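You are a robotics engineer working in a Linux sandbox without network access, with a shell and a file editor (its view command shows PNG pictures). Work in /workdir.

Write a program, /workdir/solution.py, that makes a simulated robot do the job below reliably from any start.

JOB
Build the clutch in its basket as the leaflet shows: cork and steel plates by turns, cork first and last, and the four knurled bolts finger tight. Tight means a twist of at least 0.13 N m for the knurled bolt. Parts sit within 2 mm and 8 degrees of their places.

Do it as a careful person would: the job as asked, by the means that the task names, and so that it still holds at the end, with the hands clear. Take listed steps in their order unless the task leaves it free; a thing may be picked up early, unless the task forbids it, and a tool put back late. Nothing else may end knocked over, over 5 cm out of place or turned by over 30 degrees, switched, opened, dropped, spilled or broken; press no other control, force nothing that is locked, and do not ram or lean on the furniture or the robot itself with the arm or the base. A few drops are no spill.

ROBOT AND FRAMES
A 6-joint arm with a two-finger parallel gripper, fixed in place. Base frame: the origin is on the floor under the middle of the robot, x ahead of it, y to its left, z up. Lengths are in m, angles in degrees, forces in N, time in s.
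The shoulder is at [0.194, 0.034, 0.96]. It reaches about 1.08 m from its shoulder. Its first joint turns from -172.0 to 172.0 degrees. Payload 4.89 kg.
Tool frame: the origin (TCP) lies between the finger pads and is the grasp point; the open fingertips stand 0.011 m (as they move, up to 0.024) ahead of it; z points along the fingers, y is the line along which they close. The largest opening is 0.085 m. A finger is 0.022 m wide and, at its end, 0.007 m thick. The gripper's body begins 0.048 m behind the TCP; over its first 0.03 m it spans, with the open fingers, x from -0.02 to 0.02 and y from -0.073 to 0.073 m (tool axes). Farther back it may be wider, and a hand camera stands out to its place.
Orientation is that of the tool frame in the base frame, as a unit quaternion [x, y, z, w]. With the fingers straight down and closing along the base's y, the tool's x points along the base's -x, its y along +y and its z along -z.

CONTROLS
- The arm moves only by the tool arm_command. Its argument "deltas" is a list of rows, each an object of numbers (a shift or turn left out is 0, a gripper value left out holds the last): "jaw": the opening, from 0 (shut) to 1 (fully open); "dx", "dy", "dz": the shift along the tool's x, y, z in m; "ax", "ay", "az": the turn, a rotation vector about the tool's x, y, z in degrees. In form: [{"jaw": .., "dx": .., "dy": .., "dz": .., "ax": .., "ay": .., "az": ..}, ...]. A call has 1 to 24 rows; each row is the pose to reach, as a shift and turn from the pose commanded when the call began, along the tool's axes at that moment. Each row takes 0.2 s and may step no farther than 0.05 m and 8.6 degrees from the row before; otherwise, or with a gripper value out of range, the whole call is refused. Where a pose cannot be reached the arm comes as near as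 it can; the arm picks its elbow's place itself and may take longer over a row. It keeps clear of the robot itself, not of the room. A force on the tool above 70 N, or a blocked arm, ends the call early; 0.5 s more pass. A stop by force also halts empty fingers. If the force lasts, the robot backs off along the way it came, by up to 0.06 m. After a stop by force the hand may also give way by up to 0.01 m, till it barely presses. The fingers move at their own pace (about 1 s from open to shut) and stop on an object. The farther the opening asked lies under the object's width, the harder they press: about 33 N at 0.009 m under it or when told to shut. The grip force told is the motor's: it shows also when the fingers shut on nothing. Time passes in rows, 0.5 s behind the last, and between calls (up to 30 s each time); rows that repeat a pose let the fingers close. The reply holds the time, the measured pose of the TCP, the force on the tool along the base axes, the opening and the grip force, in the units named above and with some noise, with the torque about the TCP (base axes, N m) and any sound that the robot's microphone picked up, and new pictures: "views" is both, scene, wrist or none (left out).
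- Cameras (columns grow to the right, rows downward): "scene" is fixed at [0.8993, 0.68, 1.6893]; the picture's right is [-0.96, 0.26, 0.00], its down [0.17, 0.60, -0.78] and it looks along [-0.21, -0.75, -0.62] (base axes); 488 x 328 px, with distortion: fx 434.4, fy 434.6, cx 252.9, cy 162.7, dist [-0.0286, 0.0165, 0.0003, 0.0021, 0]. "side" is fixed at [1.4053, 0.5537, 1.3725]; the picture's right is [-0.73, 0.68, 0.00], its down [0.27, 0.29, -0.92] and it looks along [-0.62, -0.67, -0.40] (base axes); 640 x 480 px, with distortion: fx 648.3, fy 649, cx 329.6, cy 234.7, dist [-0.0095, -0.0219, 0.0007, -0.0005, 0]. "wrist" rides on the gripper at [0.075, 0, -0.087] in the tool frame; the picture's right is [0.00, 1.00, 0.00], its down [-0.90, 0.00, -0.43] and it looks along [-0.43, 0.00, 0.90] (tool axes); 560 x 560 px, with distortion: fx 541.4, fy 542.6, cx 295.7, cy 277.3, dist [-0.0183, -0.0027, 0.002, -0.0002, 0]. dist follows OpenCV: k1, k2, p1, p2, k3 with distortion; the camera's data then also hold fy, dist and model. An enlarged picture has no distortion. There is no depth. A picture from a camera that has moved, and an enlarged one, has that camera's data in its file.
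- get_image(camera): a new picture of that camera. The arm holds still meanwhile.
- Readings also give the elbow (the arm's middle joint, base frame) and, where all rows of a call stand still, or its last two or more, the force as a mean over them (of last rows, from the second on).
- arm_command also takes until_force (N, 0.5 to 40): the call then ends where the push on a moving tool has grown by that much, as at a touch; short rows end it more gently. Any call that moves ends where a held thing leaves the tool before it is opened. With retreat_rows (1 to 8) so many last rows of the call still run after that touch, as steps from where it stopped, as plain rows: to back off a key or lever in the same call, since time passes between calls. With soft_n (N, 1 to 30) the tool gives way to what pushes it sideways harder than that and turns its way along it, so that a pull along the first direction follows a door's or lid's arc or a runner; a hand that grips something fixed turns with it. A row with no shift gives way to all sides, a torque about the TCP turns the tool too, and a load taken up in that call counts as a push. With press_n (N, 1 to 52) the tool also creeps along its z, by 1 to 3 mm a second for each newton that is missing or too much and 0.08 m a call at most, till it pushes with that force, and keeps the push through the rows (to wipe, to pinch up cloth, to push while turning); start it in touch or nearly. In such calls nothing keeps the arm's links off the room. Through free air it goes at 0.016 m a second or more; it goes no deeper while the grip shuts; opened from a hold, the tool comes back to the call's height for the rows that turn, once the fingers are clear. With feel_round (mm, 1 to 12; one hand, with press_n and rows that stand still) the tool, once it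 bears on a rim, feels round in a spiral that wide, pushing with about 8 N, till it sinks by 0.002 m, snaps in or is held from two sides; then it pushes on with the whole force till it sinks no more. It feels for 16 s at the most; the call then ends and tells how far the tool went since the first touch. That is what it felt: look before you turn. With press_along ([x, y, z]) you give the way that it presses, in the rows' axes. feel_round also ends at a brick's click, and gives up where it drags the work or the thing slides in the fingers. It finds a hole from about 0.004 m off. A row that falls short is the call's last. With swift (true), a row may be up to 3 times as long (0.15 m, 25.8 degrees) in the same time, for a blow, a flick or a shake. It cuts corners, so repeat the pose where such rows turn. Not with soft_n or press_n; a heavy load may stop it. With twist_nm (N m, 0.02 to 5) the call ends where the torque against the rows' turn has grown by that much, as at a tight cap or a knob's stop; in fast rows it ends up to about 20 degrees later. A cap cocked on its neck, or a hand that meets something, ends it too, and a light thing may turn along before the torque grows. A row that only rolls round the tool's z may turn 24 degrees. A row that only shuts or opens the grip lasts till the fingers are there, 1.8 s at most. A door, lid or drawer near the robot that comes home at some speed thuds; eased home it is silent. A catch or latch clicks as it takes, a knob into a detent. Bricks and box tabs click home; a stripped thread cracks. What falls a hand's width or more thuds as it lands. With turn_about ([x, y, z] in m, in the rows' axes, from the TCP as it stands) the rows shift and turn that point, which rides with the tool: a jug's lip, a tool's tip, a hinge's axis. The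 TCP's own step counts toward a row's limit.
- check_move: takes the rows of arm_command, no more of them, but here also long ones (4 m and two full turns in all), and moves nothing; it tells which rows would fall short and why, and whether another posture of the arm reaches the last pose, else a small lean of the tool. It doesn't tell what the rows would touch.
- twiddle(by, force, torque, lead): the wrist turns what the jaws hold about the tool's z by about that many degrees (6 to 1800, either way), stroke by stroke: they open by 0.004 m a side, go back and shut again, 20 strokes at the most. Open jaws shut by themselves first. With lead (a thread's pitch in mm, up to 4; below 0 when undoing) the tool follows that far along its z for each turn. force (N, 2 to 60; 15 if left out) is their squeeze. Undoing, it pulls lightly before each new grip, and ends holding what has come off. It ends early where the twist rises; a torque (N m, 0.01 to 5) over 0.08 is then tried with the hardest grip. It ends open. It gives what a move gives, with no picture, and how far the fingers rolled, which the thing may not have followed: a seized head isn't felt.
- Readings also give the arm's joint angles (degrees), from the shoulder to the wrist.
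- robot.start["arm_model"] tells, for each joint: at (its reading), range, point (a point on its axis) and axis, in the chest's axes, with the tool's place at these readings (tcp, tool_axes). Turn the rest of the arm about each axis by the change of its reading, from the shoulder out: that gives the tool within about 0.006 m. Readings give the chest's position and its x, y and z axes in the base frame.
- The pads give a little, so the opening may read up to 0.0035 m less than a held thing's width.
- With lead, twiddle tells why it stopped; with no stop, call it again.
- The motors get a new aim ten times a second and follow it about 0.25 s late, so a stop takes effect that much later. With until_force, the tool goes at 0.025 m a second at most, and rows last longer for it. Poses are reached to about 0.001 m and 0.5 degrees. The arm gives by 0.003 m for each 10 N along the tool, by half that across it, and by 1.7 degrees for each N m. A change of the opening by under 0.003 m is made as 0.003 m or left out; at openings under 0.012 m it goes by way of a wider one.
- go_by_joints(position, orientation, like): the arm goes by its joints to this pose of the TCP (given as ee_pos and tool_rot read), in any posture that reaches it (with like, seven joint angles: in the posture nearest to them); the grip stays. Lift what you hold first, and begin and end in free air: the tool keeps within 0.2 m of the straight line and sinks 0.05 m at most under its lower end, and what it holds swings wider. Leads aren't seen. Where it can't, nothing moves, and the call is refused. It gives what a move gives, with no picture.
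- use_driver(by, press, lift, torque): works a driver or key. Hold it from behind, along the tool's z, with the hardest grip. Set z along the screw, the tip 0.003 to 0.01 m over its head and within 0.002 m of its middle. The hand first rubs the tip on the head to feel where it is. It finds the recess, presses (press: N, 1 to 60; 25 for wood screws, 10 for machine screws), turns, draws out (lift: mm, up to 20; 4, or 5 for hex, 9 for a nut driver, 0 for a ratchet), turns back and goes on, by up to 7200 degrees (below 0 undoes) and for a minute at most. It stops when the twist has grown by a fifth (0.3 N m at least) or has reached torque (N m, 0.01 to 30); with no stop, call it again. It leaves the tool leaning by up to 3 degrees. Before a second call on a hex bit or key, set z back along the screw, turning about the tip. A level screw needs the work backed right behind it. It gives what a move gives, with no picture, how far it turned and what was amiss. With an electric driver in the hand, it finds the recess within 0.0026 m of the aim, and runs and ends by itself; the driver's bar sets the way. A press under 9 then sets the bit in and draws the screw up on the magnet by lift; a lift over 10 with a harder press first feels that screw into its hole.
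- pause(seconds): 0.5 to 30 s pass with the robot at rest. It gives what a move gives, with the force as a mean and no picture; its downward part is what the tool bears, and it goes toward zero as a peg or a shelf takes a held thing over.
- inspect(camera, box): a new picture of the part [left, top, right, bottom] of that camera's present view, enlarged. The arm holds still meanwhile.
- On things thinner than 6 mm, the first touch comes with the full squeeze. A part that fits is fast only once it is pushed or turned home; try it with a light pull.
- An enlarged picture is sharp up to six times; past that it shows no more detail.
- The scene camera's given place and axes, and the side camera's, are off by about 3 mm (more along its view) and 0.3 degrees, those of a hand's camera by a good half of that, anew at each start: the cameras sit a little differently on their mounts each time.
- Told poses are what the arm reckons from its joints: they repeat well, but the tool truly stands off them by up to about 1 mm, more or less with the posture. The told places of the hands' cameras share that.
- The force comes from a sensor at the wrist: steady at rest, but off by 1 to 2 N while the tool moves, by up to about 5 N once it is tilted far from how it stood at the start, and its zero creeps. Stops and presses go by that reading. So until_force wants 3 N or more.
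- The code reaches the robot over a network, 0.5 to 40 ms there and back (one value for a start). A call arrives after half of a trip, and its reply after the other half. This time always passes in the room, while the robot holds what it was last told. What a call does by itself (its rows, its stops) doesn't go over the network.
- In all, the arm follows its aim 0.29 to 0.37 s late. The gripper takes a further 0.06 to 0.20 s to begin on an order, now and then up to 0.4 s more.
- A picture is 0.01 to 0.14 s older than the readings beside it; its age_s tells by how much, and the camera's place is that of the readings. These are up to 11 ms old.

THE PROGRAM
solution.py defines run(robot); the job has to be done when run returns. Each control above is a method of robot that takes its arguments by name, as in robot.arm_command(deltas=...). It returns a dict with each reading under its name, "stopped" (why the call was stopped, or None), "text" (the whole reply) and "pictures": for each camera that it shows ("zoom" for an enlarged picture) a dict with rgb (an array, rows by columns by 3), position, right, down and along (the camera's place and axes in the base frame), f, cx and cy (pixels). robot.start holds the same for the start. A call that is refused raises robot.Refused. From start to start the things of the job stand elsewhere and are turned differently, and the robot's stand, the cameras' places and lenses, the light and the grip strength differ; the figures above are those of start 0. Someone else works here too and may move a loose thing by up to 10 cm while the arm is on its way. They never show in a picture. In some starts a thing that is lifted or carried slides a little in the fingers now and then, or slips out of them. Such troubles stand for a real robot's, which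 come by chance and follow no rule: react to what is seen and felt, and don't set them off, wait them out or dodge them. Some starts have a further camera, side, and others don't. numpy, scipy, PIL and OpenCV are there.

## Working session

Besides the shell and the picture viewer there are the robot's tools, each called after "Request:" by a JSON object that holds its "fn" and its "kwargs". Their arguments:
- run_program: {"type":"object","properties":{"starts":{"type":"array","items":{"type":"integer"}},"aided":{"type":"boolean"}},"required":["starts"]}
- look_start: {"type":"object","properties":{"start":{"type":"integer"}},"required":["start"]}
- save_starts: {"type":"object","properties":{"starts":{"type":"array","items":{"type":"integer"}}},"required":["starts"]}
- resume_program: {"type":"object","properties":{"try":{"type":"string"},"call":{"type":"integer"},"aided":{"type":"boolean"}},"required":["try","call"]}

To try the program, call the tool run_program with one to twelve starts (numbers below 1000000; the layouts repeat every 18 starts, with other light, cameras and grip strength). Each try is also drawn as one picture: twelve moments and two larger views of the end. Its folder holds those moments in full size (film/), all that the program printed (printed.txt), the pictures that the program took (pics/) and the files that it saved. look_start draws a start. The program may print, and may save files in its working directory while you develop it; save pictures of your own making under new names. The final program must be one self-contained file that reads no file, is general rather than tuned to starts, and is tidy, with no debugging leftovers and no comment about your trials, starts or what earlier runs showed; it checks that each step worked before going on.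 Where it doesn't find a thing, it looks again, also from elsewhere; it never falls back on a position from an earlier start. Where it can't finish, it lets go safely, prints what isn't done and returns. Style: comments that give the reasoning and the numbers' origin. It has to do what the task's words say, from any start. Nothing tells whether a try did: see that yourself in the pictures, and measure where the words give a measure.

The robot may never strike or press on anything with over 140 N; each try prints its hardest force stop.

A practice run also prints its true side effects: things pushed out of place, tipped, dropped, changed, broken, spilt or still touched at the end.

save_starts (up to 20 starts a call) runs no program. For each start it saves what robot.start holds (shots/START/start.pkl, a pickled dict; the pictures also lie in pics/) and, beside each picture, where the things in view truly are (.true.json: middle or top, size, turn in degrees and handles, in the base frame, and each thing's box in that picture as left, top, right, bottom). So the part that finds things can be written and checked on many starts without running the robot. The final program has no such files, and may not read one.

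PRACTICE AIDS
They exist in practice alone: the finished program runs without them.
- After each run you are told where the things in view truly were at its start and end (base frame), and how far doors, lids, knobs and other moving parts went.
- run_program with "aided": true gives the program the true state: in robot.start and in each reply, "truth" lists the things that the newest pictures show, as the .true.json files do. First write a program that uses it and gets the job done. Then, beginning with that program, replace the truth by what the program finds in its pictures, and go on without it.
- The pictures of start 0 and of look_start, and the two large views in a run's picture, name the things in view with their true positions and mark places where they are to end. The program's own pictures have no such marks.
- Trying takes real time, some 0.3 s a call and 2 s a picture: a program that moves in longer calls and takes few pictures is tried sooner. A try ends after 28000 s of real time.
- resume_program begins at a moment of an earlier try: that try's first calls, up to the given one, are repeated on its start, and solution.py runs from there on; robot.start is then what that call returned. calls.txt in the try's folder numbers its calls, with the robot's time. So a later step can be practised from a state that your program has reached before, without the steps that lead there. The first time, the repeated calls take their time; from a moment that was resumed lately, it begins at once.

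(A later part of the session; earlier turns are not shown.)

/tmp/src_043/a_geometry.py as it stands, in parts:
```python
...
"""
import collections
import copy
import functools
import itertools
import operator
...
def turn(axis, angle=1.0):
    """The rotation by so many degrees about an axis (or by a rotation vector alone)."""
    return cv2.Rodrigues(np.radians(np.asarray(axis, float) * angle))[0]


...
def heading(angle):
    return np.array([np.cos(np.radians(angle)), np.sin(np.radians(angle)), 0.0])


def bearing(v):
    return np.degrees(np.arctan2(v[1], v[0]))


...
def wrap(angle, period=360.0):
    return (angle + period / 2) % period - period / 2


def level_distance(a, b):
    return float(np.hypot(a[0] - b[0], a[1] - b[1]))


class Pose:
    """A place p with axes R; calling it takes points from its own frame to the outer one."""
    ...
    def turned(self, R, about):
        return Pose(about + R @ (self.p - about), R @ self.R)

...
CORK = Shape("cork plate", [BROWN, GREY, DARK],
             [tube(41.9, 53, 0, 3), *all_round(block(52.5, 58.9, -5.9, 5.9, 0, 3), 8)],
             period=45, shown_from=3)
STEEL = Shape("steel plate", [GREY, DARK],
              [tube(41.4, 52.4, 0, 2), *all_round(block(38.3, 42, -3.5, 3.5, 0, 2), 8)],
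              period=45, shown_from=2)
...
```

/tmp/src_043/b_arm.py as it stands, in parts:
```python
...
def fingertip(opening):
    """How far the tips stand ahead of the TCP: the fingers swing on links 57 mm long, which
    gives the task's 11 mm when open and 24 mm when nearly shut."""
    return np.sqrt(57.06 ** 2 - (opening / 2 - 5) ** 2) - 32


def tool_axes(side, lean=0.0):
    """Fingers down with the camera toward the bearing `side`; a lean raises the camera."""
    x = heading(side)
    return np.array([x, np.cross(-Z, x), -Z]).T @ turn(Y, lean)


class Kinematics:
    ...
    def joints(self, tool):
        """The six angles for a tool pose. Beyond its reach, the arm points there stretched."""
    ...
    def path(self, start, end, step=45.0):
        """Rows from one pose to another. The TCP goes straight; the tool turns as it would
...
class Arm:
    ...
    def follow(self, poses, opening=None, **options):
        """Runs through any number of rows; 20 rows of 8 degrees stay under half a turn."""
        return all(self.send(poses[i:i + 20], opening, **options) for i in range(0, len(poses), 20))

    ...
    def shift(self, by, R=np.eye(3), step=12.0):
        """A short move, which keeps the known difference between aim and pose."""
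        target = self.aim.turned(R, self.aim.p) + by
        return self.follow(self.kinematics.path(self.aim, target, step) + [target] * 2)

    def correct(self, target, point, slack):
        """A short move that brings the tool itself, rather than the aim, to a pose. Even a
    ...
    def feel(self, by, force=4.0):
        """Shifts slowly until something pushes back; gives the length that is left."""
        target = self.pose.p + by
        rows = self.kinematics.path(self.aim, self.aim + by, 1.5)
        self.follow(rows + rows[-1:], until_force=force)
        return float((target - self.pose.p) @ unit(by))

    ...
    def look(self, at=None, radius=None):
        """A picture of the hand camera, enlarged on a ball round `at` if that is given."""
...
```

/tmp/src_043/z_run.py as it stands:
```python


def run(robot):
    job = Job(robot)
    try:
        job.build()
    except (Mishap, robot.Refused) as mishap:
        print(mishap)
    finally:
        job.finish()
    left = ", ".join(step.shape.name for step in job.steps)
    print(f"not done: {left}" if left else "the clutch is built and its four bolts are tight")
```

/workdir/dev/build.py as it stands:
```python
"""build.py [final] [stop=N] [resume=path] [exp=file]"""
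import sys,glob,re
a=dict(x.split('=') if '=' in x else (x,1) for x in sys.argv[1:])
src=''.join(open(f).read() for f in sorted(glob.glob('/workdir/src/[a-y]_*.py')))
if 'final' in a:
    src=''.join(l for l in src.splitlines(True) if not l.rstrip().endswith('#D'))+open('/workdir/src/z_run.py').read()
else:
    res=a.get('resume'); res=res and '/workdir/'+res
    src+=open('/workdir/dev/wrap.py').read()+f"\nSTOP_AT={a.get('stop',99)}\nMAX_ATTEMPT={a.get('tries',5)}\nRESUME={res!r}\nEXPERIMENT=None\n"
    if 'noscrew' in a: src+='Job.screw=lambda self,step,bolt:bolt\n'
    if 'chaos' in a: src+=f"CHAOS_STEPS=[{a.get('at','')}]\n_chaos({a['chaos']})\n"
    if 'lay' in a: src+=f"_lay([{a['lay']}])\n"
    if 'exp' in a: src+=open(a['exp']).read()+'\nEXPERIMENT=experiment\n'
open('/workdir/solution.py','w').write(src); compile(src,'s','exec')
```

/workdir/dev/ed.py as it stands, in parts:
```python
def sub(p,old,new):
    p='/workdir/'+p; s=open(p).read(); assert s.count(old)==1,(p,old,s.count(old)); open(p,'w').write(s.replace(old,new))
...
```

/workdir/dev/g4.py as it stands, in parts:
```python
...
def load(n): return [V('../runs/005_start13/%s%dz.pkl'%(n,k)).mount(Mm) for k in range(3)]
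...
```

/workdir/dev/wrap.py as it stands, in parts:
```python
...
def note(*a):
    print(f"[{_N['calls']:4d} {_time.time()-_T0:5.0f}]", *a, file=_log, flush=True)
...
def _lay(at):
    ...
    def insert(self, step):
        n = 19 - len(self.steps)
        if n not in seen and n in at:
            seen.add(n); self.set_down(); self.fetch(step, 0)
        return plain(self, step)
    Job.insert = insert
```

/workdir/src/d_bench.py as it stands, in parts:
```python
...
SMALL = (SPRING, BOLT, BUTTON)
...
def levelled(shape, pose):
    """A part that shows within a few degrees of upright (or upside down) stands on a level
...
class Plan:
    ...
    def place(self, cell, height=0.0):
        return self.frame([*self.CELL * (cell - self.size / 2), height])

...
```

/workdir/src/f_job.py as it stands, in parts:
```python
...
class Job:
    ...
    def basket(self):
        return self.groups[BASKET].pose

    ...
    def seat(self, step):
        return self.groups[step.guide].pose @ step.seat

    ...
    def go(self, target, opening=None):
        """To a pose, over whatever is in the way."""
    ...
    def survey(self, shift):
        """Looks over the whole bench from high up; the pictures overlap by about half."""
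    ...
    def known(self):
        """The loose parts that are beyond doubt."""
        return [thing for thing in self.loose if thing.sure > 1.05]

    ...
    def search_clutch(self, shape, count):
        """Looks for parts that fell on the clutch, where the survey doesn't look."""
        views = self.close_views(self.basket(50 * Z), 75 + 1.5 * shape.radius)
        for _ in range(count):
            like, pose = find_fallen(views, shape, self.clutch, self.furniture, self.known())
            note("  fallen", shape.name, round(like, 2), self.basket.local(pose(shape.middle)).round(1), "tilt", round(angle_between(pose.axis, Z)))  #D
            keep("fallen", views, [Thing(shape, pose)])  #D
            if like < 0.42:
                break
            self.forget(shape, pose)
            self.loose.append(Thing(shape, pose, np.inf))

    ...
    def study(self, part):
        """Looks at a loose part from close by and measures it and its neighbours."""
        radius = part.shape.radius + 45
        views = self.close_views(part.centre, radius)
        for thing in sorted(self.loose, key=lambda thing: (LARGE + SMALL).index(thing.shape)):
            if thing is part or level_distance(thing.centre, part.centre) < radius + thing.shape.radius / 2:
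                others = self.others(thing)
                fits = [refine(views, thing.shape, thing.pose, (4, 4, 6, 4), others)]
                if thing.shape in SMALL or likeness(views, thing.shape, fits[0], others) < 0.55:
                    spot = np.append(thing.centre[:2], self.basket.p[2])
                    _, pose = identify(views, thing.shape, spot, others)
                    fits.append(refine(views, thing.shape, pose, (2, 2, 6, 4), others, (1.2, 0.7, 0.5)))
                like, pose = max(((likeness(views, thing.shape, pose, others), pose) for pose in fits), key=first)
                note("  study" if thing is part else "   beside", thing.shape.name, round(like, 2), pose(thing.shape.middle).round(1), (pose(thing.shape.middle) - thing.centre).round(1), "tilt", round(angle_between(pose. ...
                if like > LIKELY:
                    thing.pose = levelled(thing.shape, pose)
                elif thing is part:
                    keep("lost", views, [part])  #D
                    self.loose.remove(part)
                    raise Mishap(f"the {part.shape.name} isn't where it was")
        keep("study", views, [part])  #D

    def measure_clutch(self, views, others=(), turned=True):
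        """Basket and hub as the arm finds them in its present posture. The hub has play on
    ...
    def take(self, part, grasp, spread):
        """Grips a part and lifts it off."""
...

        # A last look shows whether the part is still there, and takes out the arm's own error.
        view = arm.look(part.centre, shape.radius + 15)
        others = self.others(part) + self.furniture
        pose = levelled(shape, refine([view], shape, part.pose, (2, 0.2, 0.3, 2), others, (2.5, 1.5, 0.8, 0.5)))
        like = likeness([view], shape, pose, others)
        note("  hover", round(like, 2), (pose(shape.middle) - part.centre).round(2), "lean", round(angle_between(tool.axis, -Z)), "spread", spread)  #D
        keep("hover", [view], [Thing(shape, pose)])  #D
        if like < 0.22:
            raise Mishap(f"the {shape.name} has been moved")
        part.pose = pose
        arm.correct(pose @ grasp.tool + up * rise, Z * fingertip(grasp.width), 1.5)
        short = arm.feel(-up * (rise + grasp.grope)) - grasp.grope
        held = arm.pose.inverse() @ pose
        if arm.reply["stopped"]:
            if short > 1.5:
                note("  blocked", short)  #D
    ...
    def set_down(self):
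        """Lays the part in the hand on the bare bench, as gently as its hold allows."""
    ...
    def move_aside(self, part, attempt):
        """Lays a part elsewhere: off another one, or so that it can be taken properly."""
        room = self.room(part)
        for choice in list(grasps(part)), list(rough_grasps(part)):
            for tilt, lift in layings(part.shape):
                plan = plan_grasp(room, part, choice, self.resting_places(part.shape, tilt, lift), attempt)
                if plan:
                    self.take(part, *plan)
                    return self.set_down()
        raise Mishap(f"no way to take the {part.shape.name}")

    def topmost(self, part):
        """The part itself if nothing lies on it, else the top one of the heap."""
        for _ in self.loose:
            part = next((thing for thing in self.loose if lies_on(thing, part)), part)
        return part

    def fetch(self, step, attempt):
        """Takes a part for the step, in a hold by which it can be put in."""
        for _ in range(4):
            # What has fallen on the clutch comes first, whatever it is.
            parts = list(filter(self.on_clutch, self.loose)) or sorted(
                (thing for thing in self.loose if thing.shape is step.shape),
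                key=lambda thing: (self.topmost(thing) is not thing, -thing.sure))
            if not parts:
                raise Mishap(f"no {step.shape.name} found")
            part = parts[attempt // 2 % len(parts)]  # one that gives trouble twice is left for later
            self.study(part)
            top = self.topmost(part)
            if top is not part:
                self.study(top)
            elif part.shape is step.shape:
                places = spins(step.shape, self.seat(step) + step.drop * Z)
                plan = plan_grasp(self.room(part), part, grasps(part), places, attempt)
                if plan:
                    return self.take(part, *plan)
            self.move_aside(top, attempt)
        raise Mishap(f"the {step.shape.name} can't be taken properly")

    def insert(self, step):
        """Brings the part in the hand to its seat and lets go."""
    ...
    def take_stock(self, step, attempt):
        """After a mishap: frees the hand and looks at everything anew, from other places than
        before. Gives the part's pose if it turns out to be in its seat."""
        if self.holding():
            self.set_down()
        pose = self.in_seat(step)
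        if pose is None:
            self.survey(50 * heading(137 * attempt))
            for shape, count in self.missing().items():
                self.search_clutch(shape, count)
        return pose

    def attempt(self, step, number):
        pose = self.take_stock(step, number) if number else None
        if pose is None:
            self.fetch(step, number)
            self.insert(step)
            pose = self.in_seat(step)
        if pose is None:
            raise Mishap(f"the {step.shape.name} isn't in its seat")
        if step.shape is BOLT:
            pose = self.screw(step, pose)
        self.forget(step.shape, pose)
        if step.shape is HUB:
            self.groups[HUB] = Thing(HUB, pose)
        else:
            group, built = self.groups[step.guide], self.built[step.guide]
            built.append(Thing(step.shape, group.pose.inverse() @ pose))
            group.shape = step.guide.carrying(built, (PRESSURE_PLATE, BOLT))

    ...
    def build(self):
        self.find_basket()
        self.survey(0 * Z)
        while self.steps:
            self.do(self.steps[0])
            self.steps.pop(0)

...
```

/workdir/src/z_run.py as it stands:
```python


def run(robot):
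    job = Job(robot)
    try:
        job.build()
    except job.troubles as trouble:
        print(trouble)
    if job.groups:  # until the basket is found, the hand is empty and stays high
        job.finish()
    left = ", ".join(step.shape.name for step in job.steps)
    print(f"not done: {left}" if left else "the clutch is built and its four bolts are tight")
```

```bash
cd /workdir && cat > /tmp/e4.py <<'EOF'
import sys; sys.path.insert(0,'dev')
from ed import *
sub('src/a_geometry.py','import collections\nimport copy\n','import collections\nimport contextlib\nimport copy\n')
sub('src/f_job.py','if like < 0.22:','if like < 0.17:  # a black bolt in the hand\'s shadow shows little more')
sub('src/f_job.py','''            if like < 0.42:
                break''','''            if like < (0.58 if shape in SMALL else 0.42):  # the hub's shaft is much like a button
                break''')
sub('src/f_job.py','''                    thing.pose = levelled(thing.shape, pose)
''','''                    thing.pose, thing.sure = levelled(thing.shape, pose), max(thing.sure, 0.58 + like)
''')
sub('src/f_job.py','''            self.survey(50 * heading(137 * attempt))
''','''            self.survey(50 * heading(137 * attempt))
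            for thing in self.loose.copy():
                if thing not in self.known():
                    with contextlib.suppress(Mishap):
                        self.study(thing)
''')
sub('src/f_job.py','''    def topmost(self, part):''','''    def turn_in(self, step, plate):
        """A plate that lies with its teeth on the hub's splines is too deep in the basket to be
        pinched. The open fingers are set on its face and turn it to and fro past its place."""
        arm, opening = self.arm, 78.0  # 2 mm clear of the hub inside and of the basket outside
        high = max(plate.skin, key=lambda point: point[2]) - self.seat(step).p
        tools = [Pose(Z * (high[2] + fingertip(opening)), tool_axes(bearing(high) + a)) for a in (90, -90)]
        tool = min(tools, key=lambda tool: abs(arm.kinematics.joints(tool + self.seat(step).p)[5]))
        self.go(tool + self.seat(step).p + 30 * Z, opening)
        self.measure_clutch([arm.look(plate.centre, 75)], [plate])
        arm.correct(tool + self.seat(step).p + 12 * Z, Z * fingertip(opening), 1)
        short = arm.feel(-16 * Z)
        wrong = wrap(plate.pose.yaw - self.seat(step).yaw, plate.shape.period)
        note("  turn in", round(wrong, 1), "short", round(short, 1), arm.reply["contact_force"])  #D
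        if short < 6.5:
            beyond = np.copysign(4, wrong)
            angles = np.interp(range(20), (1, 13, 19), (0, -wrong - beyond, -wrong + beyond))
            arm.follow([arm.aim.turned(turn(Z, angle), arm.aim.p) + -1.5 * Z for angle in angles])
            note("  turned", arm.reply["contact_force"], arm.reply["wrist_torque"])  #D
        arm.shift(35 * Z)

    def topmost(self, part):''')
sub('src/f_job.py','''    def fetch(self, step, attempt):
        """Takes a part for the step, in a hold by which it can be put in."""''','''    def place_part(self, step, attempt):
        """Takes a part for the step, in a hold by which it can be put in, and puts it in."""''')
sub('src/f_job.py','''                if plan:
                    return self.take(part, *plan)
            self.move_aside''','''                if plan:
                    self.take(part, *plan)
                    return self.insert(step)
                if part.shape in (CORK, STEEL) and level_distance(part.centre, self.basket.p) < 5:
                    return self.turn_in(step, part)
            self.move_aside''')
sub('src/f_job.py','''            self.fetch(step, number)
            self.insert(step)
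''','''            self.place_part(step, number)
''')
sub('dev/wrap.py','''            seen.add(n); self.set_down(); self.fetch(step, 0)
''','''            seen.add(n); self.set_down(); return self.place_part(step, 0)
''')
open('dev/wrap.py','a').write('''def _twist(at):
    plain = Job.let_go; seen = set()
    def let_go(self, away):
        n = 19 - len(self.steps); arm = self.arm
        if n not in seen and n in at and level_distance((arm.pose @ self.load.pose).p, self.basket.p) < 5:
            seen.add(n); rng = np.random.default_rng(int(abs(self.basket.p[0]) * 100) + 1000003 * n)
            a = rng.uniform(7, 22) * rng.choice([-1, 1]); c = (arm.pose @ self.load.pose).p
            arm.shift(3 * Z); arm.follow([arm.aim.turned(turn(Z, a * t), c) for t in (.25, .5, .75, 1, 1)]); note('  TWISTED', round(a, 1))
        return plain(self, away)
    Job.let_go = let_go
''')
sub('dev/build.py',"""    if 'exp' in a:""","""    if 'twist' in a: src+=f"_twist([{a['twist']}])\\n"
    if 'exp' in a:""")
EOF
python3 /tmp/e4.py && ls runs/044_start36/cp* && python3 dev/build.py stop=8 tries=4 resume=runs/044_start36/cp0219.pkl
```

```text
runs/044_start36/cp0041.pkl
runs/044_start36/cp0064.pkl
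runs/044_start36/cp0087.pkl
runs/044_start36/cp0109.pkl
runs/044_start36/cp0131.pkl
runs/044_start36/cp0153.pkl
runs/044_start36/cp0175.pkl
runs/044_start36/cp0197.pkl
runs/044_start36/cp0219.pkl
runs/044_start36/cp0256.pkl
runs/044_start36/cp0293.pkl
runs/044_start36/cp0330.pkl
runs/044_start36/cp0367.pkl
runs/044_start36/cp0404.pkl
runs/044_start36/cp0441.pkl
runs/044_start36/cp0478.pkl
```

Request:
{"fn": "resume_program", "kwargs": {"try": "044_start36", "call": 219}}

```text
start 36: the program ran to its end; ended at 425 s after 47 calls; force stops 0; side effects: none; picture: runs/045_start36/film.png
truly, at the start (base frame, m): thrust washer middle [0.736, -0.545, 0.759], turned -135.0 degrees; clutch hub middle [0.475, -0.412, 0.764], turned 167.0 degrees; pressure plate middle [0.394, -0.767, 0.766], turned -157.0 degrees; cork plate middle [0.691, -0.177, 0.759], turned -135.0 degrees; steel plate middle [0.384, -0.554, 0.759], turned -135.0 degrees; cork plate middle [0.585, -0.283, 0.759], turned -135.0 degrees; steel plate middle [0.278, -0.66, 0.759], turned -135.0 degrees; cork plate middle [0.793, -0.279, 0.759], turned -135.0 degrees; steel plate middle [0.486, -0.655, 0.759], turned -135.0 degrees; cork plate middle [0.687, -0.385, 0.759], turned -135.0 degrees; thrust button middle [0.351, -0.644, 0.758], turned -61.0 degrees; clutch spring middle [0.872, -0.1, 0.752], turned -84.0 degrees; clutch spring middle [0.74, -0.073, 0.752], turned 120.0 degrees; clutch spring middle [0.959, -0.333, 0.752], turned 38.0 degrees; clutch spring middle [0.819, -0.053, 0.752], turned -172.0 degrees; knurled bolt middle [0.136, -0.811, 0.749], turned -135.0 degrees
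truly, at the end (base frame, m): thrust washer middle [0.598, -0.527, 0.775], turned -137.0 degrees; clutch hub middle [0.598, -0.527, 0.8], turned 135.0 degrees; pressure plate middle [0.394, -0.767, 0.766], turned -157.0 degrees; cork plate middle [0.691, -0.177, 0.759], turned -135.0 degrees; steel plate middle [0.597, -0.527, 0.784], turned -135.0 degrees; cork plate middle [0.597, -0.527, 0.791], turned -135.0 degrees; steel plate middle [0.597, -0.526, 0.789], turned -135.0 degrees; cork plate middle [0.598, -0.527, 0.781], turned -136.0 degrees; steel plate middle [0.598, -0.526, 0.794], turned -135.0 degrees; cork plate middle [0.597, -0.527, 0.786], turned -135.0 degrees; thrust button middle [0.351, -0.644, 0.758], turned -61.0 degrees; clutch spring middle [0.872, -0.1, 0.752], turned -84.0 degrees; clutch spring middle [0.74, -0.073, 0.752], turned 120.0 degrees; clutch spring middle [0.959, -0.333, 0.752], turned 38.0 degrees; clutch spring middle [0.819, -0.053, 0.752], turned -172.0 degrees; knurled bolt middle [0.136, -0.811, 0.749], turned -135.0 degrees
steps left 11
```

```bash
cd /workdir && grep -E "turn|seat|study|fallen" runs/045_start36/log.txt | cut -c1-150; python3 dev/build.py noscrew stop=9 tries=4 twist=2,3,5,7,8
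```

```text
[ 223   308]   seat 0.78 [0.87 0.73 4.93] [ 0.3 -0.5  1.8]
[ 252   381]   fallen steel plate 0.83 [ 0.8  0.4 57.8] tilt 1
[ 256   395]   study steel plate 0.87 [ 595.7 -526.9  797.6] [-0.1  0.2  0. ] tilt 0.5
[ 260   406]   turn in 12.7 short 4.4 [0.3, -0.3, 1.0]
[ 261   425]   turned [-0.2, 0.3, -0.1] [-0.05, -0.02, 0.01]
[ 266   431]   seat 0.94 [ 0.24 -0.36  0.12] [-0.3 -0.2 -0.1]
```

Request:
{"fn": "run_program", "kwargs": {"starts": [8,9,10,11]}}

```text
start 8: the program ran to its end; ended at 519 s after 275 calls; force stops 0; side effects: none; picture: runs/046_start8/film.png
truly, at the start (base frame, m): thrust washer middle [0.66, -0.472, 0.759], turned -127.0 degrees; clutch hub middle [0.402, -0.355, 0.764], turned -127.0 degrees; pressure plate middle [0.355, -0.71, 0.758], turned -124.0 degrees; cork plate middle [0.637, -0.134, 0.759], turned -133.0 degrees; steel plate middle [0.301, -0.456, 0.759], turned -135.0 degrees; cork plate middle [0.534, -0.242, 0.759], turned -133.0 degrees; steel plate middle [0.195, -0.563, 0.759], turned -135.0 degrees; cork plate middle [0.742, -0.233, 0.759], turned -133.0 degrees; steel plate middle [0.403, -0.558, 0.759], turned -135.0 degrees; cork plate middle [0.639, -0.342, 0.759], turned -133.0 degrees; thrust button middle [0.336, -0.546, 0.758], turned 31.0 degrees; clutch spring middle [0.476, -0.176, 0.752], turned -136.0 degrees; clutch spring middle [0.744, 0.059, 0.752], turned -85.0 degrees; clutch spring middle [0.905, -0.074, 0.752], turned -43.0 degrees; clutch spring middle [0.859, -0.346, 0.752], turned -173.0 degrees; knurled bolt middle [0.082, -0.685, 0.749], turned 94.0 degrees
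truly, at the end (base frame, m): thrust washer middle [0.527, -0.457, 0.775], turned -144.0 degrees; clutch hub middle [0.527, -0.456, 0.8], turned -135.0 degrees; pressure plate middle [0.355, -0.71, 0.758], turned -124.0 degrees; cork plate middle [0.637, -0.134, 0.759], turned -133.0 degrees; steel plate middle [0.301, -0.456, 0.759], turned -135.0 degrees; cork plate middle [0.527, -0.456, 0.811], turned -135.0 degrees; steel plate middle [0.195, -0.563, 0.759], turned -135.0 degrees; cork plate middle [0.523, -0.45, 0.809], turned -143.0 degrees; steel plate middle [0.056, -0.777, 0.741], turned -175.0 degrees; cork plate middle [0.639, -0.342, 0.759], turned -133.0 degrees; thrust button middle [0.336, -0.546, 0.758], turned 31.0 degrees; clutch spring middle [0.476, -0.176, 0.752], turned -136.0 degrees; clutch spring middle [0.744, 0.059, 0.752], turned -85.0 degrees; clutch spring middle [0.905, -0.074, 0.752], turned -43.0 degrees; clutch spring middle [0.859, -0.346, 0.752], turned -173.0 degrees; knurled bolt middle [0.082, -0.685, 0.749], turned 94.0 degrees
cork plate: the cork plate isn't in its seat
cork plate: the cork plate isn't where it was
cork plate: the cork plate isn't in its seat
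cork plate: the cork plate isn't in its seat
steps left 17

start 9: the program ran to its end; ended at 747 s after 449 calls; force stops 0; side effects: none; picture: runs/046_start9/film.png
truly, at the start (base frame, m): thrust washer middle [0.736, -0.404, 0.759], turned -135.0 degrees; clutch hub middle [0.472, -0.286, 0.764], turned 39.0 degrees; pressure plate middle [0.382, -0.581, 0.766], turned 53.0 degrees; cork plate middle [0.714, -0.052, 0.759], turned -134.0 degrees; steel plate middle [0.377, -0.403, 0.759], turned -132.0 degrees; cork plate middle [0.609, -0.16, 0.759], turned -134.0 degrees; steel plate middle [0.276, -0.514, 0.759], turned -132.0 degrees; cork plate middle [0.817, -0.152, 0.759], turned -134.0 degrees; steel plate middle [0.483, -0.5, 0.759], turned -132.0 degrees; cork plate middle [0.713, -0.26, 0.759], turned -134.0 degrees; thrust button middle [0.729, -0.329, 0.75], turned 3.0 degrees; clutch spring middle [0.868, 0.037, 0.752], turned -157.0 degrees; clutch spring middle [0.833, -0.305, 0.752], turned -94.0 degrees; clutch spring middle [0.914, -0.187, 0.752], turned -37.0 degrees; clutch spring middle [0.934, 0.092, 0.752], turned -5.0 degrees; knurled bolt middle [0.148, -0.576, 0.757], turned 94.0 degrees
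truly, at the end (base frame, m): thrust washer middle [0.598, -0.386, 0.775], turned -135.0 degrees; clutch hub middle [0.598, -0.385, 0.8], turned 47.0 degrees; pressure plate middle [0.382, -0.581, 0.766], turned 53.0 degrees; cork plate middle [0.598, -0.385, 0.781], turned -44.0 degrees; steel plate middle [0.597, -0.385, 0.794], turned -132.0 degrees; cork plate middle [0.598, -0.385, 0.786], turned -134.0 degrees; steel plate middle [0.597, -0.385, 0.789], turned -133.0 degrees; cork plate middle [0.597, -0.385, 0.791], turned -134.0 degrees; steel plate middle [0.597, -0.386, 0.784], turned -133.0 degrees; cork plate middle [0.597, -0.385, 0.796], turned -135.0 degrees; thrust button middle [0.729, -0.329, 0.75], turned 3.0 degrees; clutch spring middle [0.868, 0.037, 0.752], turned -157.0 degrees; clutch spring middle [0.833, -0.305, 0.752], turned -94.0 degrees; clutch spring middle [0.914, -0.187, 0.752], turned -37.0 degrees; clutch spring middle [0.934, 0.092, 0.752], turned -5.0 degrees; knurled bolt middle [0.148, -0.576, 0.757], turned 94.0 degrees
cork plate: the cork plate isn't in its seat
steel plate: the steel plate isn't in its seat
steel plate: a move ended early (stopped in row 14: the held thing left the tool; the commanded pose is now the measured one)
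steel plate: the steel plate isn't in its seat
cork plate: the cork plate isn't in its seat
steps left 10

start 10: the program ran to its end; ended at 1050 s after 620 calls; force stops 0; side effects: none; picture: runs/046_start10/film.png
truly, at the start (base frame, m): thrust washer middle [0.788, -0.501, 0.759], turned -128.0 degrees; clutch hub middle [0.482, -0.414, 0.764], turned 55.0 degrees; pressure plate middle [0.424, -0.722, 0.767], turned 176.0 degrees; cork plate middle [0.729, -0.207, 0.759], turned -137.0 degrees; steel plate middle [0.384, -0.554, 0.759], turned -135.0 degrees; cork plate middle [0.619, -0.309, 0.759], turned -137.0 degrees; steel plate middle [0.278, -0.66, 0.759], turned -135.0 degrees; cork plate middle [0.827, -0.312, 0.759], turned -137.0 degrees; steel plate middle [0.486, -0.655, 0.759], turned -135.0 degrees; cork plate middle [0.717, -0.414, 0.759], turned -137.0 degrees; thrust button middle [0.466, -0.841, 0.75], turned 46.0 degrees; clutch spring middle [0.953, -0.416, 0.752], turned -164.0 degrees; clutch spring middle [0.817, -0.009, 0.752], turned -114.0 degrees; clutch spring middle [0.968, -0.168, 0.752], turned 176.0 degrees; clutch spring middle [0.955, -0.273, 0.752], turned -168.0 degrees; knurled bolt middle [0.195, -0.631, 0.749], turned -138.0 degrees
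truly, at the end (base frame, m): thrust washer middle [0.597, -0.527, 0.775], turned -144.0 degrees; clutch hub middle [0.598, -0.527, 0.8], turned 45.0 degrees; pressure plate middle [0.891, -0.055, 0.748], turned -135.0 degrees; cork plate middle [0.598, -0.527, 0.791], turned -136.0 degrees; steel plate middle [0.598, -0.527, 0.784], turned -134.0 degrees; cork plate middle [0.598, -0.527, 0.786], turned -136.0 degrees; steel plate middle [0.598, -0.527, 0.789], turned -134.0 degrees; cork plate middle [0.597, -0.527, 0.796], turned -180.0 degrees; steel plate middle [0.598, -0.527, 0.794], turned -134.0 degrees; cork plate middle [0.598, -0.527, 0.781], turned -136.0 degrees; thrust button middle [0.466, -0.841, 0.75], turned 46.0 degrees; clutch spring middle [0.953, -0.416, 0.752], turned -164.0 degrees; clutch spring middle [0.817, -0.009, 0.752], turned -114.0 degrees; clutch spring middle [0.968, -0.168, 0.752], turned 176.0 degrees; clutch spring middle [0.955, -0.273, 0.752], turned -168.0 degrees; knurled bolt middle [0.195, -0.631, 0.749], turned -138.0 degrees
cork plate: a move ended early (stopped in row 5: the held thing left the tool; the commanded pose is now the measured one)
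cork plate: the cork plate isn't in its seat
steel plate: the steel plate isn't in its seat
steel plate: the steel plate isn't in its seat
steel plate: the steel plate isn't in its seat
cork plate: the cork plate isn't in its seat
cork plate: the cork plate isn't in its seat
steps left 10

start 11: the program ran to its end; ended at 1058 s after 608 calls; force stops 0; side effects: none; picture: runs/046_start11/film.png
truly, at the start (base frame, m): thrust washer middle [0.665, -0.474, 0.759], turned -135.0 degrees; clutch hub middle [0.401, -0.31, 0.764], turned -99.0 degrees; pressure plate middle [0.297, -0.595, 0.764], turned 144.0 degrees; cork plate middle [0.66, -0.136, 0.759], turned -135.0 degrees; steel plate middle [0.296, -0.46, 0.759], turned -136.0 degrees; cork plate middle [0.554, -0.243, 0.759], turned -135.0 degrees; steel plate middle [0.188, -0.564, 0.759], turned -136.0 degrees; cork plate middle [0.762, -0.238, 0.759], turned -135.0 degrees; steel plate middle [0.396, -0.564, 0.759], turned -136.0 degrees; cork plate middle [0.655, -0.344, 0.759], turned -135.0 degrees; thrust button middle [0.708, -0.525, 0.75], turned -15.0 degrees; clutch spring middle [0.495, -0.178, 0.752], turned 55.0 degrees; clutch spring middle [0.894, -0.194, 0.752], turned 138.0 degrees; clutch spring middle [0.75, 0.004, 0.752], turned 83.0 degrees; clutch spring middle [0.673, -0.007, 0.752], turned -19.0 degrees; knurled bolt middle [0.066, -0.656, 0.749], turned 141.0 degrees
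truly, at the end (base frame, m): thrust washer middle [0.526, -0.457, 0.775], turned 110.0 degrees; clutch hub middle [0.527, -0.456, 0.8], turned -132.0 degrees; pressure plate middle [0.897, -0.045, 0.748], turned -135.0 degrees; cork plate middle [0.527, -0.456, 0.786], turned -134.0 degrees; steel plate middle [0.527, -0.456, 0.784], turned -132.0 degrees; cork plate middle [0.527, -0.456, 0.796], turned -135.0 degrees; steel plate middle [0.526, -0.456, 0.789], turned -132.0 degrees; cork plate middle [0.527, -0.456, 0.781], turned -134.0 degrees; steel plate middle [0.527, -0.456, 0.794], turned -132.0 degrees; cork plate middle [0.527, -0.456, 0.791], turned -135.0 degrees; thrust button middle [0.708, -0.525, 0.75], turned -15.0 degrees; clutch spring middle [0.495, -0.178, 0.752], turned 55.0 degrees; clutch spring middle [0.894, -0.194, 0.752], turned 138.0 degrees; clutch spring middle [0.75, 0.004, 0.752], turned 83.0 degrees; clutch spring middle [0.673, -0.007, 0.752], turned -19.0 degrees; knurled bolt middle [0.066, -0.656, 0.749], turned 141.0 degrees
hub: no way to take the thrust button
cork plate: the cork plate isn't in its seat
steel plate: the steel plate isn't in its seat
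steel plate: the steel plate isn't in its seat
steel plate: the steel plate isn't in its seat
steel plate: the steel plate isn't in its seat
cork plate: the cork plate isn't in its seat
steps left 10
```

```bash
cd /workdir && F='beside|load|aim|^\[ *[0-9]+ +[0-9]+\]    (spring|bolt|steel|thrust|pressure|hub|cork)'; grep -vE "$F" runs/046_start8/log.txt | cut -c1-150 | grep -A70 "== step 2"; echo; echo ---- 11; grep -vE "beside|load|aim" runs/046_start11/log.txt | cut -c1-150 | grep -E "button|==|MISHAP|survey" | head -20
```

```text
[  86   186] == step 2 cork plate k11 clock 136
[  90   191]   study cork plate 0.73 [ 742.6 -232.2  758.5] [ 0.5 -0.4  0.8] tilt 0.3
[  90   191]    grasp cost 1.5 of 112
[  92   195]   hover 0.75 [0.02 0.1  0.03] lean 0 spread 4.5
[  95   201]   gripped 18.5 of 18.5 short 0.0 [-0.1, -0.1, 0.5] 34.7
[ 102   222]   end 22.0 drop 31.4 False [-0.2, -1.3, 0.3]
[ 104   228]   SHORT [-3.48795378  3.92300597  1.16584366] [-51.53424488  34.55237878  93.21959999 127.76780396  90.27441862   4.6330408 ] None
[ 104   228]   TWISTED -11.2
[ 106   233]   SHORT [ 2.8        -3.6        -0.75324199] [-51.5241741   31.38558307  91.84830579 122.39492775  90.37010679   3.91553889] None
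[ 110   238]   seat 0.22 [-1.5  -0.24 -1.23] [2.8 0.4 2.2]
[ 110   238] MISHAP the cork plate isn't in its seat k 16 
[ 114   243]   seat 0.29 [-0.91  0.22 -3.55] [-0.1 -0.1 -0.2]
[ 139   299] survey 12 furniture 6 missing {'cork plate': 1}
[ 143   341]   fallen cork plate 0.47 [ 15.5 161.1  16.4] tilt 1
[ 147   363]   study cork plate 0.44 [ 402.7 -557.5  756.6] [ 0.2  0.6 -0.5] tilt 2.3
[ 151   371]   study steel plate 0.93 [ 403.3 -557.7  758.3] [-0.1  0.1 -0.4] tilt 0.2
[ 151   372]    grasp cost 33.5 of 256
[ 153   376]   hover 0.78 [ 0.44 -0.3  -0.02] lean 10 spread 2
[ 156   383]   gripped 14.4 of 14.1 short -6.0 [0.0, 0.3, 0.7] 35.0
[ 159   400]   set down steel plate 0 12 [  56. -781.  753.] short 4.3
[ 165   408]   study cork plate 0.02 [ 411.4 -550.7  779. ] [ 8.7  6.6 23.3] tilt 23.6
[ 165   408] MISHAP the cork plate isn't where it was k 23 
[ 169   415]   seat 0.19 [-0.66 -0.03 -4.54] [-0.2 -1.1  0. ]
[ 194   466] survey 12 furniture 6 missing {'cork plate': 1}
[ 198   511]   fallen cork plate 0.24 [12.5  5.6 84.8] tilt 69
[ 202   526]   study cork plate 0.71 [ 534.8 -242.   758. ] [ 0.4 -0.5 -0.4] tilt 0.2
[ 202   527]    grasp cost 3.6 of 112
[ 204   530]   hover 0.67 [ 0.38 -0.32  0.06] lean 0 spread 4.5
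[ 207   535]   gripped 18.5 of 18.5 short 0.0 [-0.2, 0.2, 0.4] 34.9
[ 214   551]   end 32.4 drop 31.4 True [0.2, -0.4, 0.8]
[ 220   557]   seat 0.21 [-0.18  0.09 -4.35] [-0.8 -0.3  0.3]
[ 220   557] MISHAP the cork plate isn't in its seat k 31 
[ 224   561]   seat 0.22 [-0.28  0.12 -4.16] [-0.9 -0.3  0.4]
[ 249   597] survey 12 furniture 6 missing {'cork plate': 2}
[ 253   631]   fallen cork plate 0.76 [ 0.9 -0.5 69.7] tilt 5
[ 253   653]   fallen cork plate 0.23 [-49.8   5.2  52.4] tilt 71
[ 257   669]   study cork plate 0.78 [ 527.4 -454.6  810.6] [ 0.1 -0.1  0.4] tilt 5.6
[ 257   669]    grasp cost 7.5 of 112
[ 259   672]   hover 0.65 [ 0.03 -0.25  0.  ] lean 6 spread 4.5
[ 262   679]   gripped 18.5 of 18.5 short 0.0 [0.2, -0.2, 0.6] 34.5
[ 269   692]   end 30.7 drop 31.4 True [0.1, -0.5, 0.7]
[ 275   702]   seat 0.25 [-0.64 -0.02 -4.4 ] [-0.  -0.9  0.2]
[ 275   702] MISHAP the cork plate isn't in its seat k 40 
[ 275   702] END steps left 17 clock 518.6 cpu 190 MB 285

---- 11
[  41    86]    thrust button [ 705. -523.  740.] 0.62 [ 706. -525.  750.] 0.47
[  41    87]    thrust button [ 438. -273.  740.] 0.61 [ 430. -279.  756.] 0.52
[  41    88]    thrust button [ 449. -287.  740.] 0.39 [ 439. -296.  746.] 0.56
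[  41    88] survey 12 furniture 6 missing {}
[  41    88] == step 0 thrust washer k1 clock 50
[  63   150] == step 1 hub k6 clock 106
[  71   162]   study thrust button 0.32 [ 422.2 -279.1  752.5] [-7.9 -0.4 -3.6] tilt 44.2
[  71   211] MISHAP no way to take the thrust button k 8 
[ 100   294]    thrust button [ 709. -525.  740.] 0.97 [ 707. -525.  749.] 0.55
[ 100   295]    thrust button [ 695. -513.  740.] 0.3 [ 705. -524.  751.] 0.44
[ 100   295] survey 12 furniture 6 missing {}
[ 123   352] == step 2 cork plate k15 clock 234
[ 147   402] MISHAP the cork plate isn't in its seat k 20 
[ 176   447]    thrust button [ 709. -525.  740.] 0.91 [ 707. -525.  750.] 0.52
[ 176   448]    thrust button [ 695. -513.  740.] 0.23 [ 703. -522.  757.] 0.34
[ 176   448] survey 12 furniture 6 missing {'cork plate': 1}
[ 203   535] == step 3 steel plate k28 clock 375
[ 228   572] MISHAP the steel plate isn't in its seat k 33 
[ 257   610]    thrust button [ 709. -524.  740.] 1.0 [ 707. -524.  750.] 0.54
[ 257   611]    thrust button [ 691. -526.  740.] 0.23 [ 701. -522.  761.] 0.24
```

```bash
cd /workdir && for s in 9 10 11; do echo "-- $s"; grep -E "==|TWISTED|turn in|turned|fallen|MISHAP|  seat" runs/046_start$s/log.txt | cut -c13-130 | sed -n '/step 2/,$p'; done
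```

```text
-- 9
 == step 2 cork plate k11 clock 139
   TWISTED 13.1
   seat 0.3 [-0.27  0.26 -4.52] [ 0.1 -0.  -0.3]
 MISHAP the cork plate isn't in its seat k 17 
   seat 0.29 [-0.37  0.5  -4.54] [-0.7 -0.3 -0.2]
   fallen cork plate 0.83 [-0.2  0.4 67.9] tilt 0
   seat 0.93 [-0.28  0.01 -0.89] [ 0.1 -0.2  0.2]
 == step 3 steel plate k25 clock 286
   TWISTED -14.2
   seat 0.14 [ 0.12 -0.27 -1.93] [-1.5 -1.1  0.3]
 MISHAP the steel plate isn't in its seat k 30 
   seat 0.13 [-0.02 -0.73 -1.21] [-2.1 -1.3  0.5]
   fallen steel plate 0.9 [-0.2  0.9 58. ] tilt 0
   turn in -13.7 short 4.7 [0.1, 0.4, 1.9]
   turned [0.2, 0.4, 1.2] [-0.04, 0.03, -0.01]
   seat 0.88 [0.29 0.28 0.23] [ 0.3 -0.6 -0.1]
 == step 4 cork plate k35 clock 414
   seat 0.9 [-0.38  0.56 -0.92] [-0.2 -0.   0.1]
 == step 5 steel plate k40 clock 446
 MISHAP a move ended early (stopped in row 14: the held thing left the tool; the commanded pose is now the measured on
   seat 0.96 [-0.21 -0.19  0.24] [ 0.2 -0.1 -0. ]
 == step 6 cork plate k43 clock 468
   seat 0.94 [-0.46  0.12 -0.93] [ 0.1 -0.1 -0.2]
 == step 7 steel plate k48 clock 501
   TWISTED -21.0
   seat 0.54 [-0.25 -1.21  1.99] [ 3.   1.  -0.5]
 MISHAP the steel plate isn't in its seat k 53 
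   seat 0.39 [ 0.06 -0.99  0.96] [ 2.5 -2.1  1.1]
   fallen steel plate 0.9 [-0.1 -1.4 57.6] tilt 0
   turn in -19.4 short 5.0 [0.1, 0.5, 1.5]
   turned [-0.4, 0.2, 0.8] [-0.01, -0.08, -0.01]
   seat 0.94 [ 0.46 -0.19  0.4 ] [ 0.6 -0.4  0.2]
 == step 8 cork plate k58 clock 622
   TWISTED 8.1
   seat 0.32 [-0.21 -0.04 -4.  ] [-0.3 -0.4  0.9]
 MISHAP the cork plate isn't in its seat k 63 
   seat 0.35 [-0.26 -0.17 -0.87] [1.8 5.2 0.4]
   fallen cork plate 0.81 [ 3.1  0.1 68. ] tilt 0
   seat 0.93 [ 0.26  0.03 -0.82] [ 0.3 -0.1  0.3]
 == step 9 pressure plate k71 clock 747
-- 10
 == step 2 cork plate k11 clock 144
 MISHAP a move ended early (stopped in row 5: the held thing left the tool; the commanded pose is now the measured one
   seat 0 [-0.89 -0.17 -4.65] [ 0.7 -1.6  0.3]
   TWISTED -11.1
   seat 0.29 [-0.05 -0.15 -4.54] [0.8 0.3 0.4]
 MISHAP the cork plate isn't in its seat k 20 
   seat 0.29 [-0.22 -0.08 -4.63] [0.7 0.1 0.5]
   fallen cork plate 0.82 [ 0.5 -0.9 68.1] tilt 0
   seat 0.88 [-0.24 -0.6  -0.94] [-0.1 -0.1  0.1]
 == step 3 steel plate k28 clock 355
   TWISTED -9.3
   seat 0.16 [-0.64 -0.23 -0.48] [ 1.7 -1.4  0.6]
 MISHAP the steel plate isn't in its seat k 33 
   seat 0.17 [-0.75 -0.15 -0.92] [ 0.6 -1.1  1.1]
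   fallen steel plate 0.91 [-0.1 -1.2 58. ] tilt 1
   turn in -10.0 short 4.7 [-0.5, 0.3, 0.6]
   turned [-0.5, 0.4, -0.4] [-0.05, -0.07, -0.02]
   seat 0.94 [-0.34  0.38  0.19] [ 0.3 -0.3 -0. ]
 == step 4 cork plate k38 clock 483
   seat 0.9 [ 0.21  0.46 -0.95] [-0.1  0.1  0.1]
 == step 5 steel plate k43 clock 516
   TWISTED -14.0
   seat 0.7 [0.38 0.63 8.69] [-1.4 -1.2 -0.1]
 MISHAP the steel plate isn't in its seat k 48 
   seat 0.52 [0.52 0.54 7.51] [-2.3 -2.5 -0.2]
   fallen steel plate 0.91 [ 0.5  0.9 57.5] tilt 0
   turn in -14.0 short 4.2 [0.0, 0.1, 0.7]
   turned [-0.3, 0.5, -0.3] [-0.06, -0.06, -0.02]
   seat 0.95 [ 0.01 -0.5   0.16] [-0.   0.1  0.1]
 == step 6 cork plate k53 clock 639
   seat 0.92 [-0.32 -0.07 -0.88] [-0.  -0.   0.2]
 == step 7 steel plate k58 clock 672
   TWISTED 20.1
   seat 0.61 [-1.55  0.03  3.39] [ 1.9 -2.1  1.3]
 MISHAP the steel plate isn't in its seat k 66 
   seat 0.71 [-1.53  0.03  4.25] [ 0.7 -1.3  1.7]
   fallen steel plate 0.85 [-1.4 -0.1 57.7] tilt 1
   turn in 19.0 short 4.7 [-1.2, 0.7, 0.6]
   turned [-1.0, 0.0, -0.7] [0.0, -0.15, -0.02]
   seat 0.96 [-0.21  0.41  0.18] [-0.1 -0.1 -0.1]
 == step 8 cork plate k71 clock 829
   TWISTED -22.0
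   seat 0.2 [0.36 0.13 0.2 ] [0.7 0.9 0.3]
 MISHAP the cork plate isn't in its seat k 76 
   seat 0.27 [-0.58 -0.03 -0.76] [ 2.3 -2.2 -0.1]
   fallen cork plate 0.79 [ 0.3 -0.1 68.2] tilt 0
   seat 0.29 [ 0.01 -0.53 -0.67] [-3.2  2.3 -0.5]
 MISHAP the cork plate isn't in its seat k 84 
   seat 0.24 [-0.28 -0.7  -0.54] [-2.9  2.5 -0.4]
   fallen cork plate 0.83 [-0.  -2.  68.2] tilt 0
   seat 0.94 [ 0.12  0.16 -0.91] [-0.1  0.1  0. ]
 == step 9 pressure plate k92 clock 1050
-- 11
 == step 2 cork plate k15 clock 234
   TWISTED 11.9
   seat 0.28 [-0.08 -0.06 -4.61] [ 0.4 -0.9 -0.5]
 MISHAP the cork plate isn't in its seat k 20 
   seat 0.28 [-0.11  0.13 -4.56] [-0.2 -0.8 -0.4]
   fallen cork plate 0.82 [-0.   0.5 68.3] tilt 0
   seat 0.93 [ 0.05  0.06 -0.98] [ 0.  -0.2  0.3]
 == step 3 steel plate k28 clock 375
   TWISTED 18.3
   seat 0.17 [-0.7   0.18 -1.35] [-1.8  0.3 -0.7]
 MISHAP the steel plate isn't in its seat k 33 
   seat 0.15 [-1.06  0.05 -1.91] [-1.1 -1.2 -1.1]
   fallen steel plate 0.92 [-0.2  1.3 57.7] tilt 0
   turn in 18.2 short 4.5 [0.8, 0.9, -0.5]
   turned [0.2, 1.0, 2.6] [-0.11, 0.07, -0.06]
   seat 0.09 [ 0.95  1.3  -0.41] [-2.3  0.1 -1.4]
 MISHAP the steel plate isn't in its seat k 38 
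   seat 0.08 [ 0.48  1.75 -0.34] [-2.3  0.5 -1.2]
   fallen steel plate 0.94 [-1.   1.3 56.3] tilt 2
   turn in 2.4 short 4.1 [0.0, 0.6, 1.5]
   turned [0.1, -0.6, -0.3] [0.07, 0.01, 0.0]
   seat 0.94 [-0.11 -0.46  0.03] [-0.2 -0.4 -0. ]
 == step 4 cork plate k43 clock 599
   seat 0.92 [-0.29 -0.76 -0.9 ] [0.4 0.  0. ]
 == step 5 steel plate k48 clock 629
   TWISTED 20.4
   seat 0.43 [0.28 0.63 5.66] [-4.9  1.9  0.1]
 MISHAP the steel plate isn't in its seat k 53 
   seat 0.39 [0.22 0.63 5.66] [-5.3 -0.1 -0.2]
   fallen steel plate 0.9 [ 0.6  0.9 57.9] tilt 0
   turn in 19.6 short 4.5 [0.5, 0.4, 0.5]
   turned [0.8, -0.2, -0.5] [0.0, 0.1, -0.04]
   seat 0.94 [0.09 0.26 0.06] [-0.1 -0.2 -0.2]
 == step 6 cork plate k58 clock 749
   seat 0.95 [-0.3  -0.52 -0.96] [-0.1  0.  -0.1]
 == step 7 steel plate k63 clock 780
   TWISTED -18.4
   seat 0.82 [0.48 1.58 4.91] [-0.   0.  -0.2]
 MISHAP the steel plate isn't in its seat k 71 
   seat 0.73 [0.57 1.46 4.3 ] [-0.4 -0.8  0.3]
   fallen steel plate 0.89 [ 0.6  1.7 57.7] tilt 1
   turn in -17.9 short 4.3 [0.5, 0.8, -0.3]
   turned [0.9, 0.7, -1.3] [-0.1, 0.15, 0.02]
   seat 0.97 [-0.48  0.08  0.09] [-0.2 -0.   0.3]
 == step 8 cork plate k76 clock 934
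   TWISTED 11.7
   seat 0.28 [-0.21  0.27 -0.02] [-2.1  2.5 -0. ]
 MISHAP the cork plate isn't in its seat k 81 
   seat 0.27 [-0.31  0.11 -0.02] [-1.8  2.   1.2]
   fallen cork plate 0.82 [-0.7 -0.3 67.9] tilt 0
   seat 0.96 [ 0.01 -0.21 -0.92] [0.1 0.1 0.3]
 == step 9 pressure plate k89 clock 1058
```

```bash
cd /workdir && ls runs/046_start8/*fallen*; python3 dev/show.py 046_start8 19 26
```

```text
runs/046_start8/k019_fallen.pkl
runs/046_start8/k026_fallen.pkl
runs/046_start8/k034_fallen.pkl
runs/046_start8/k035_fallen.pkl
```

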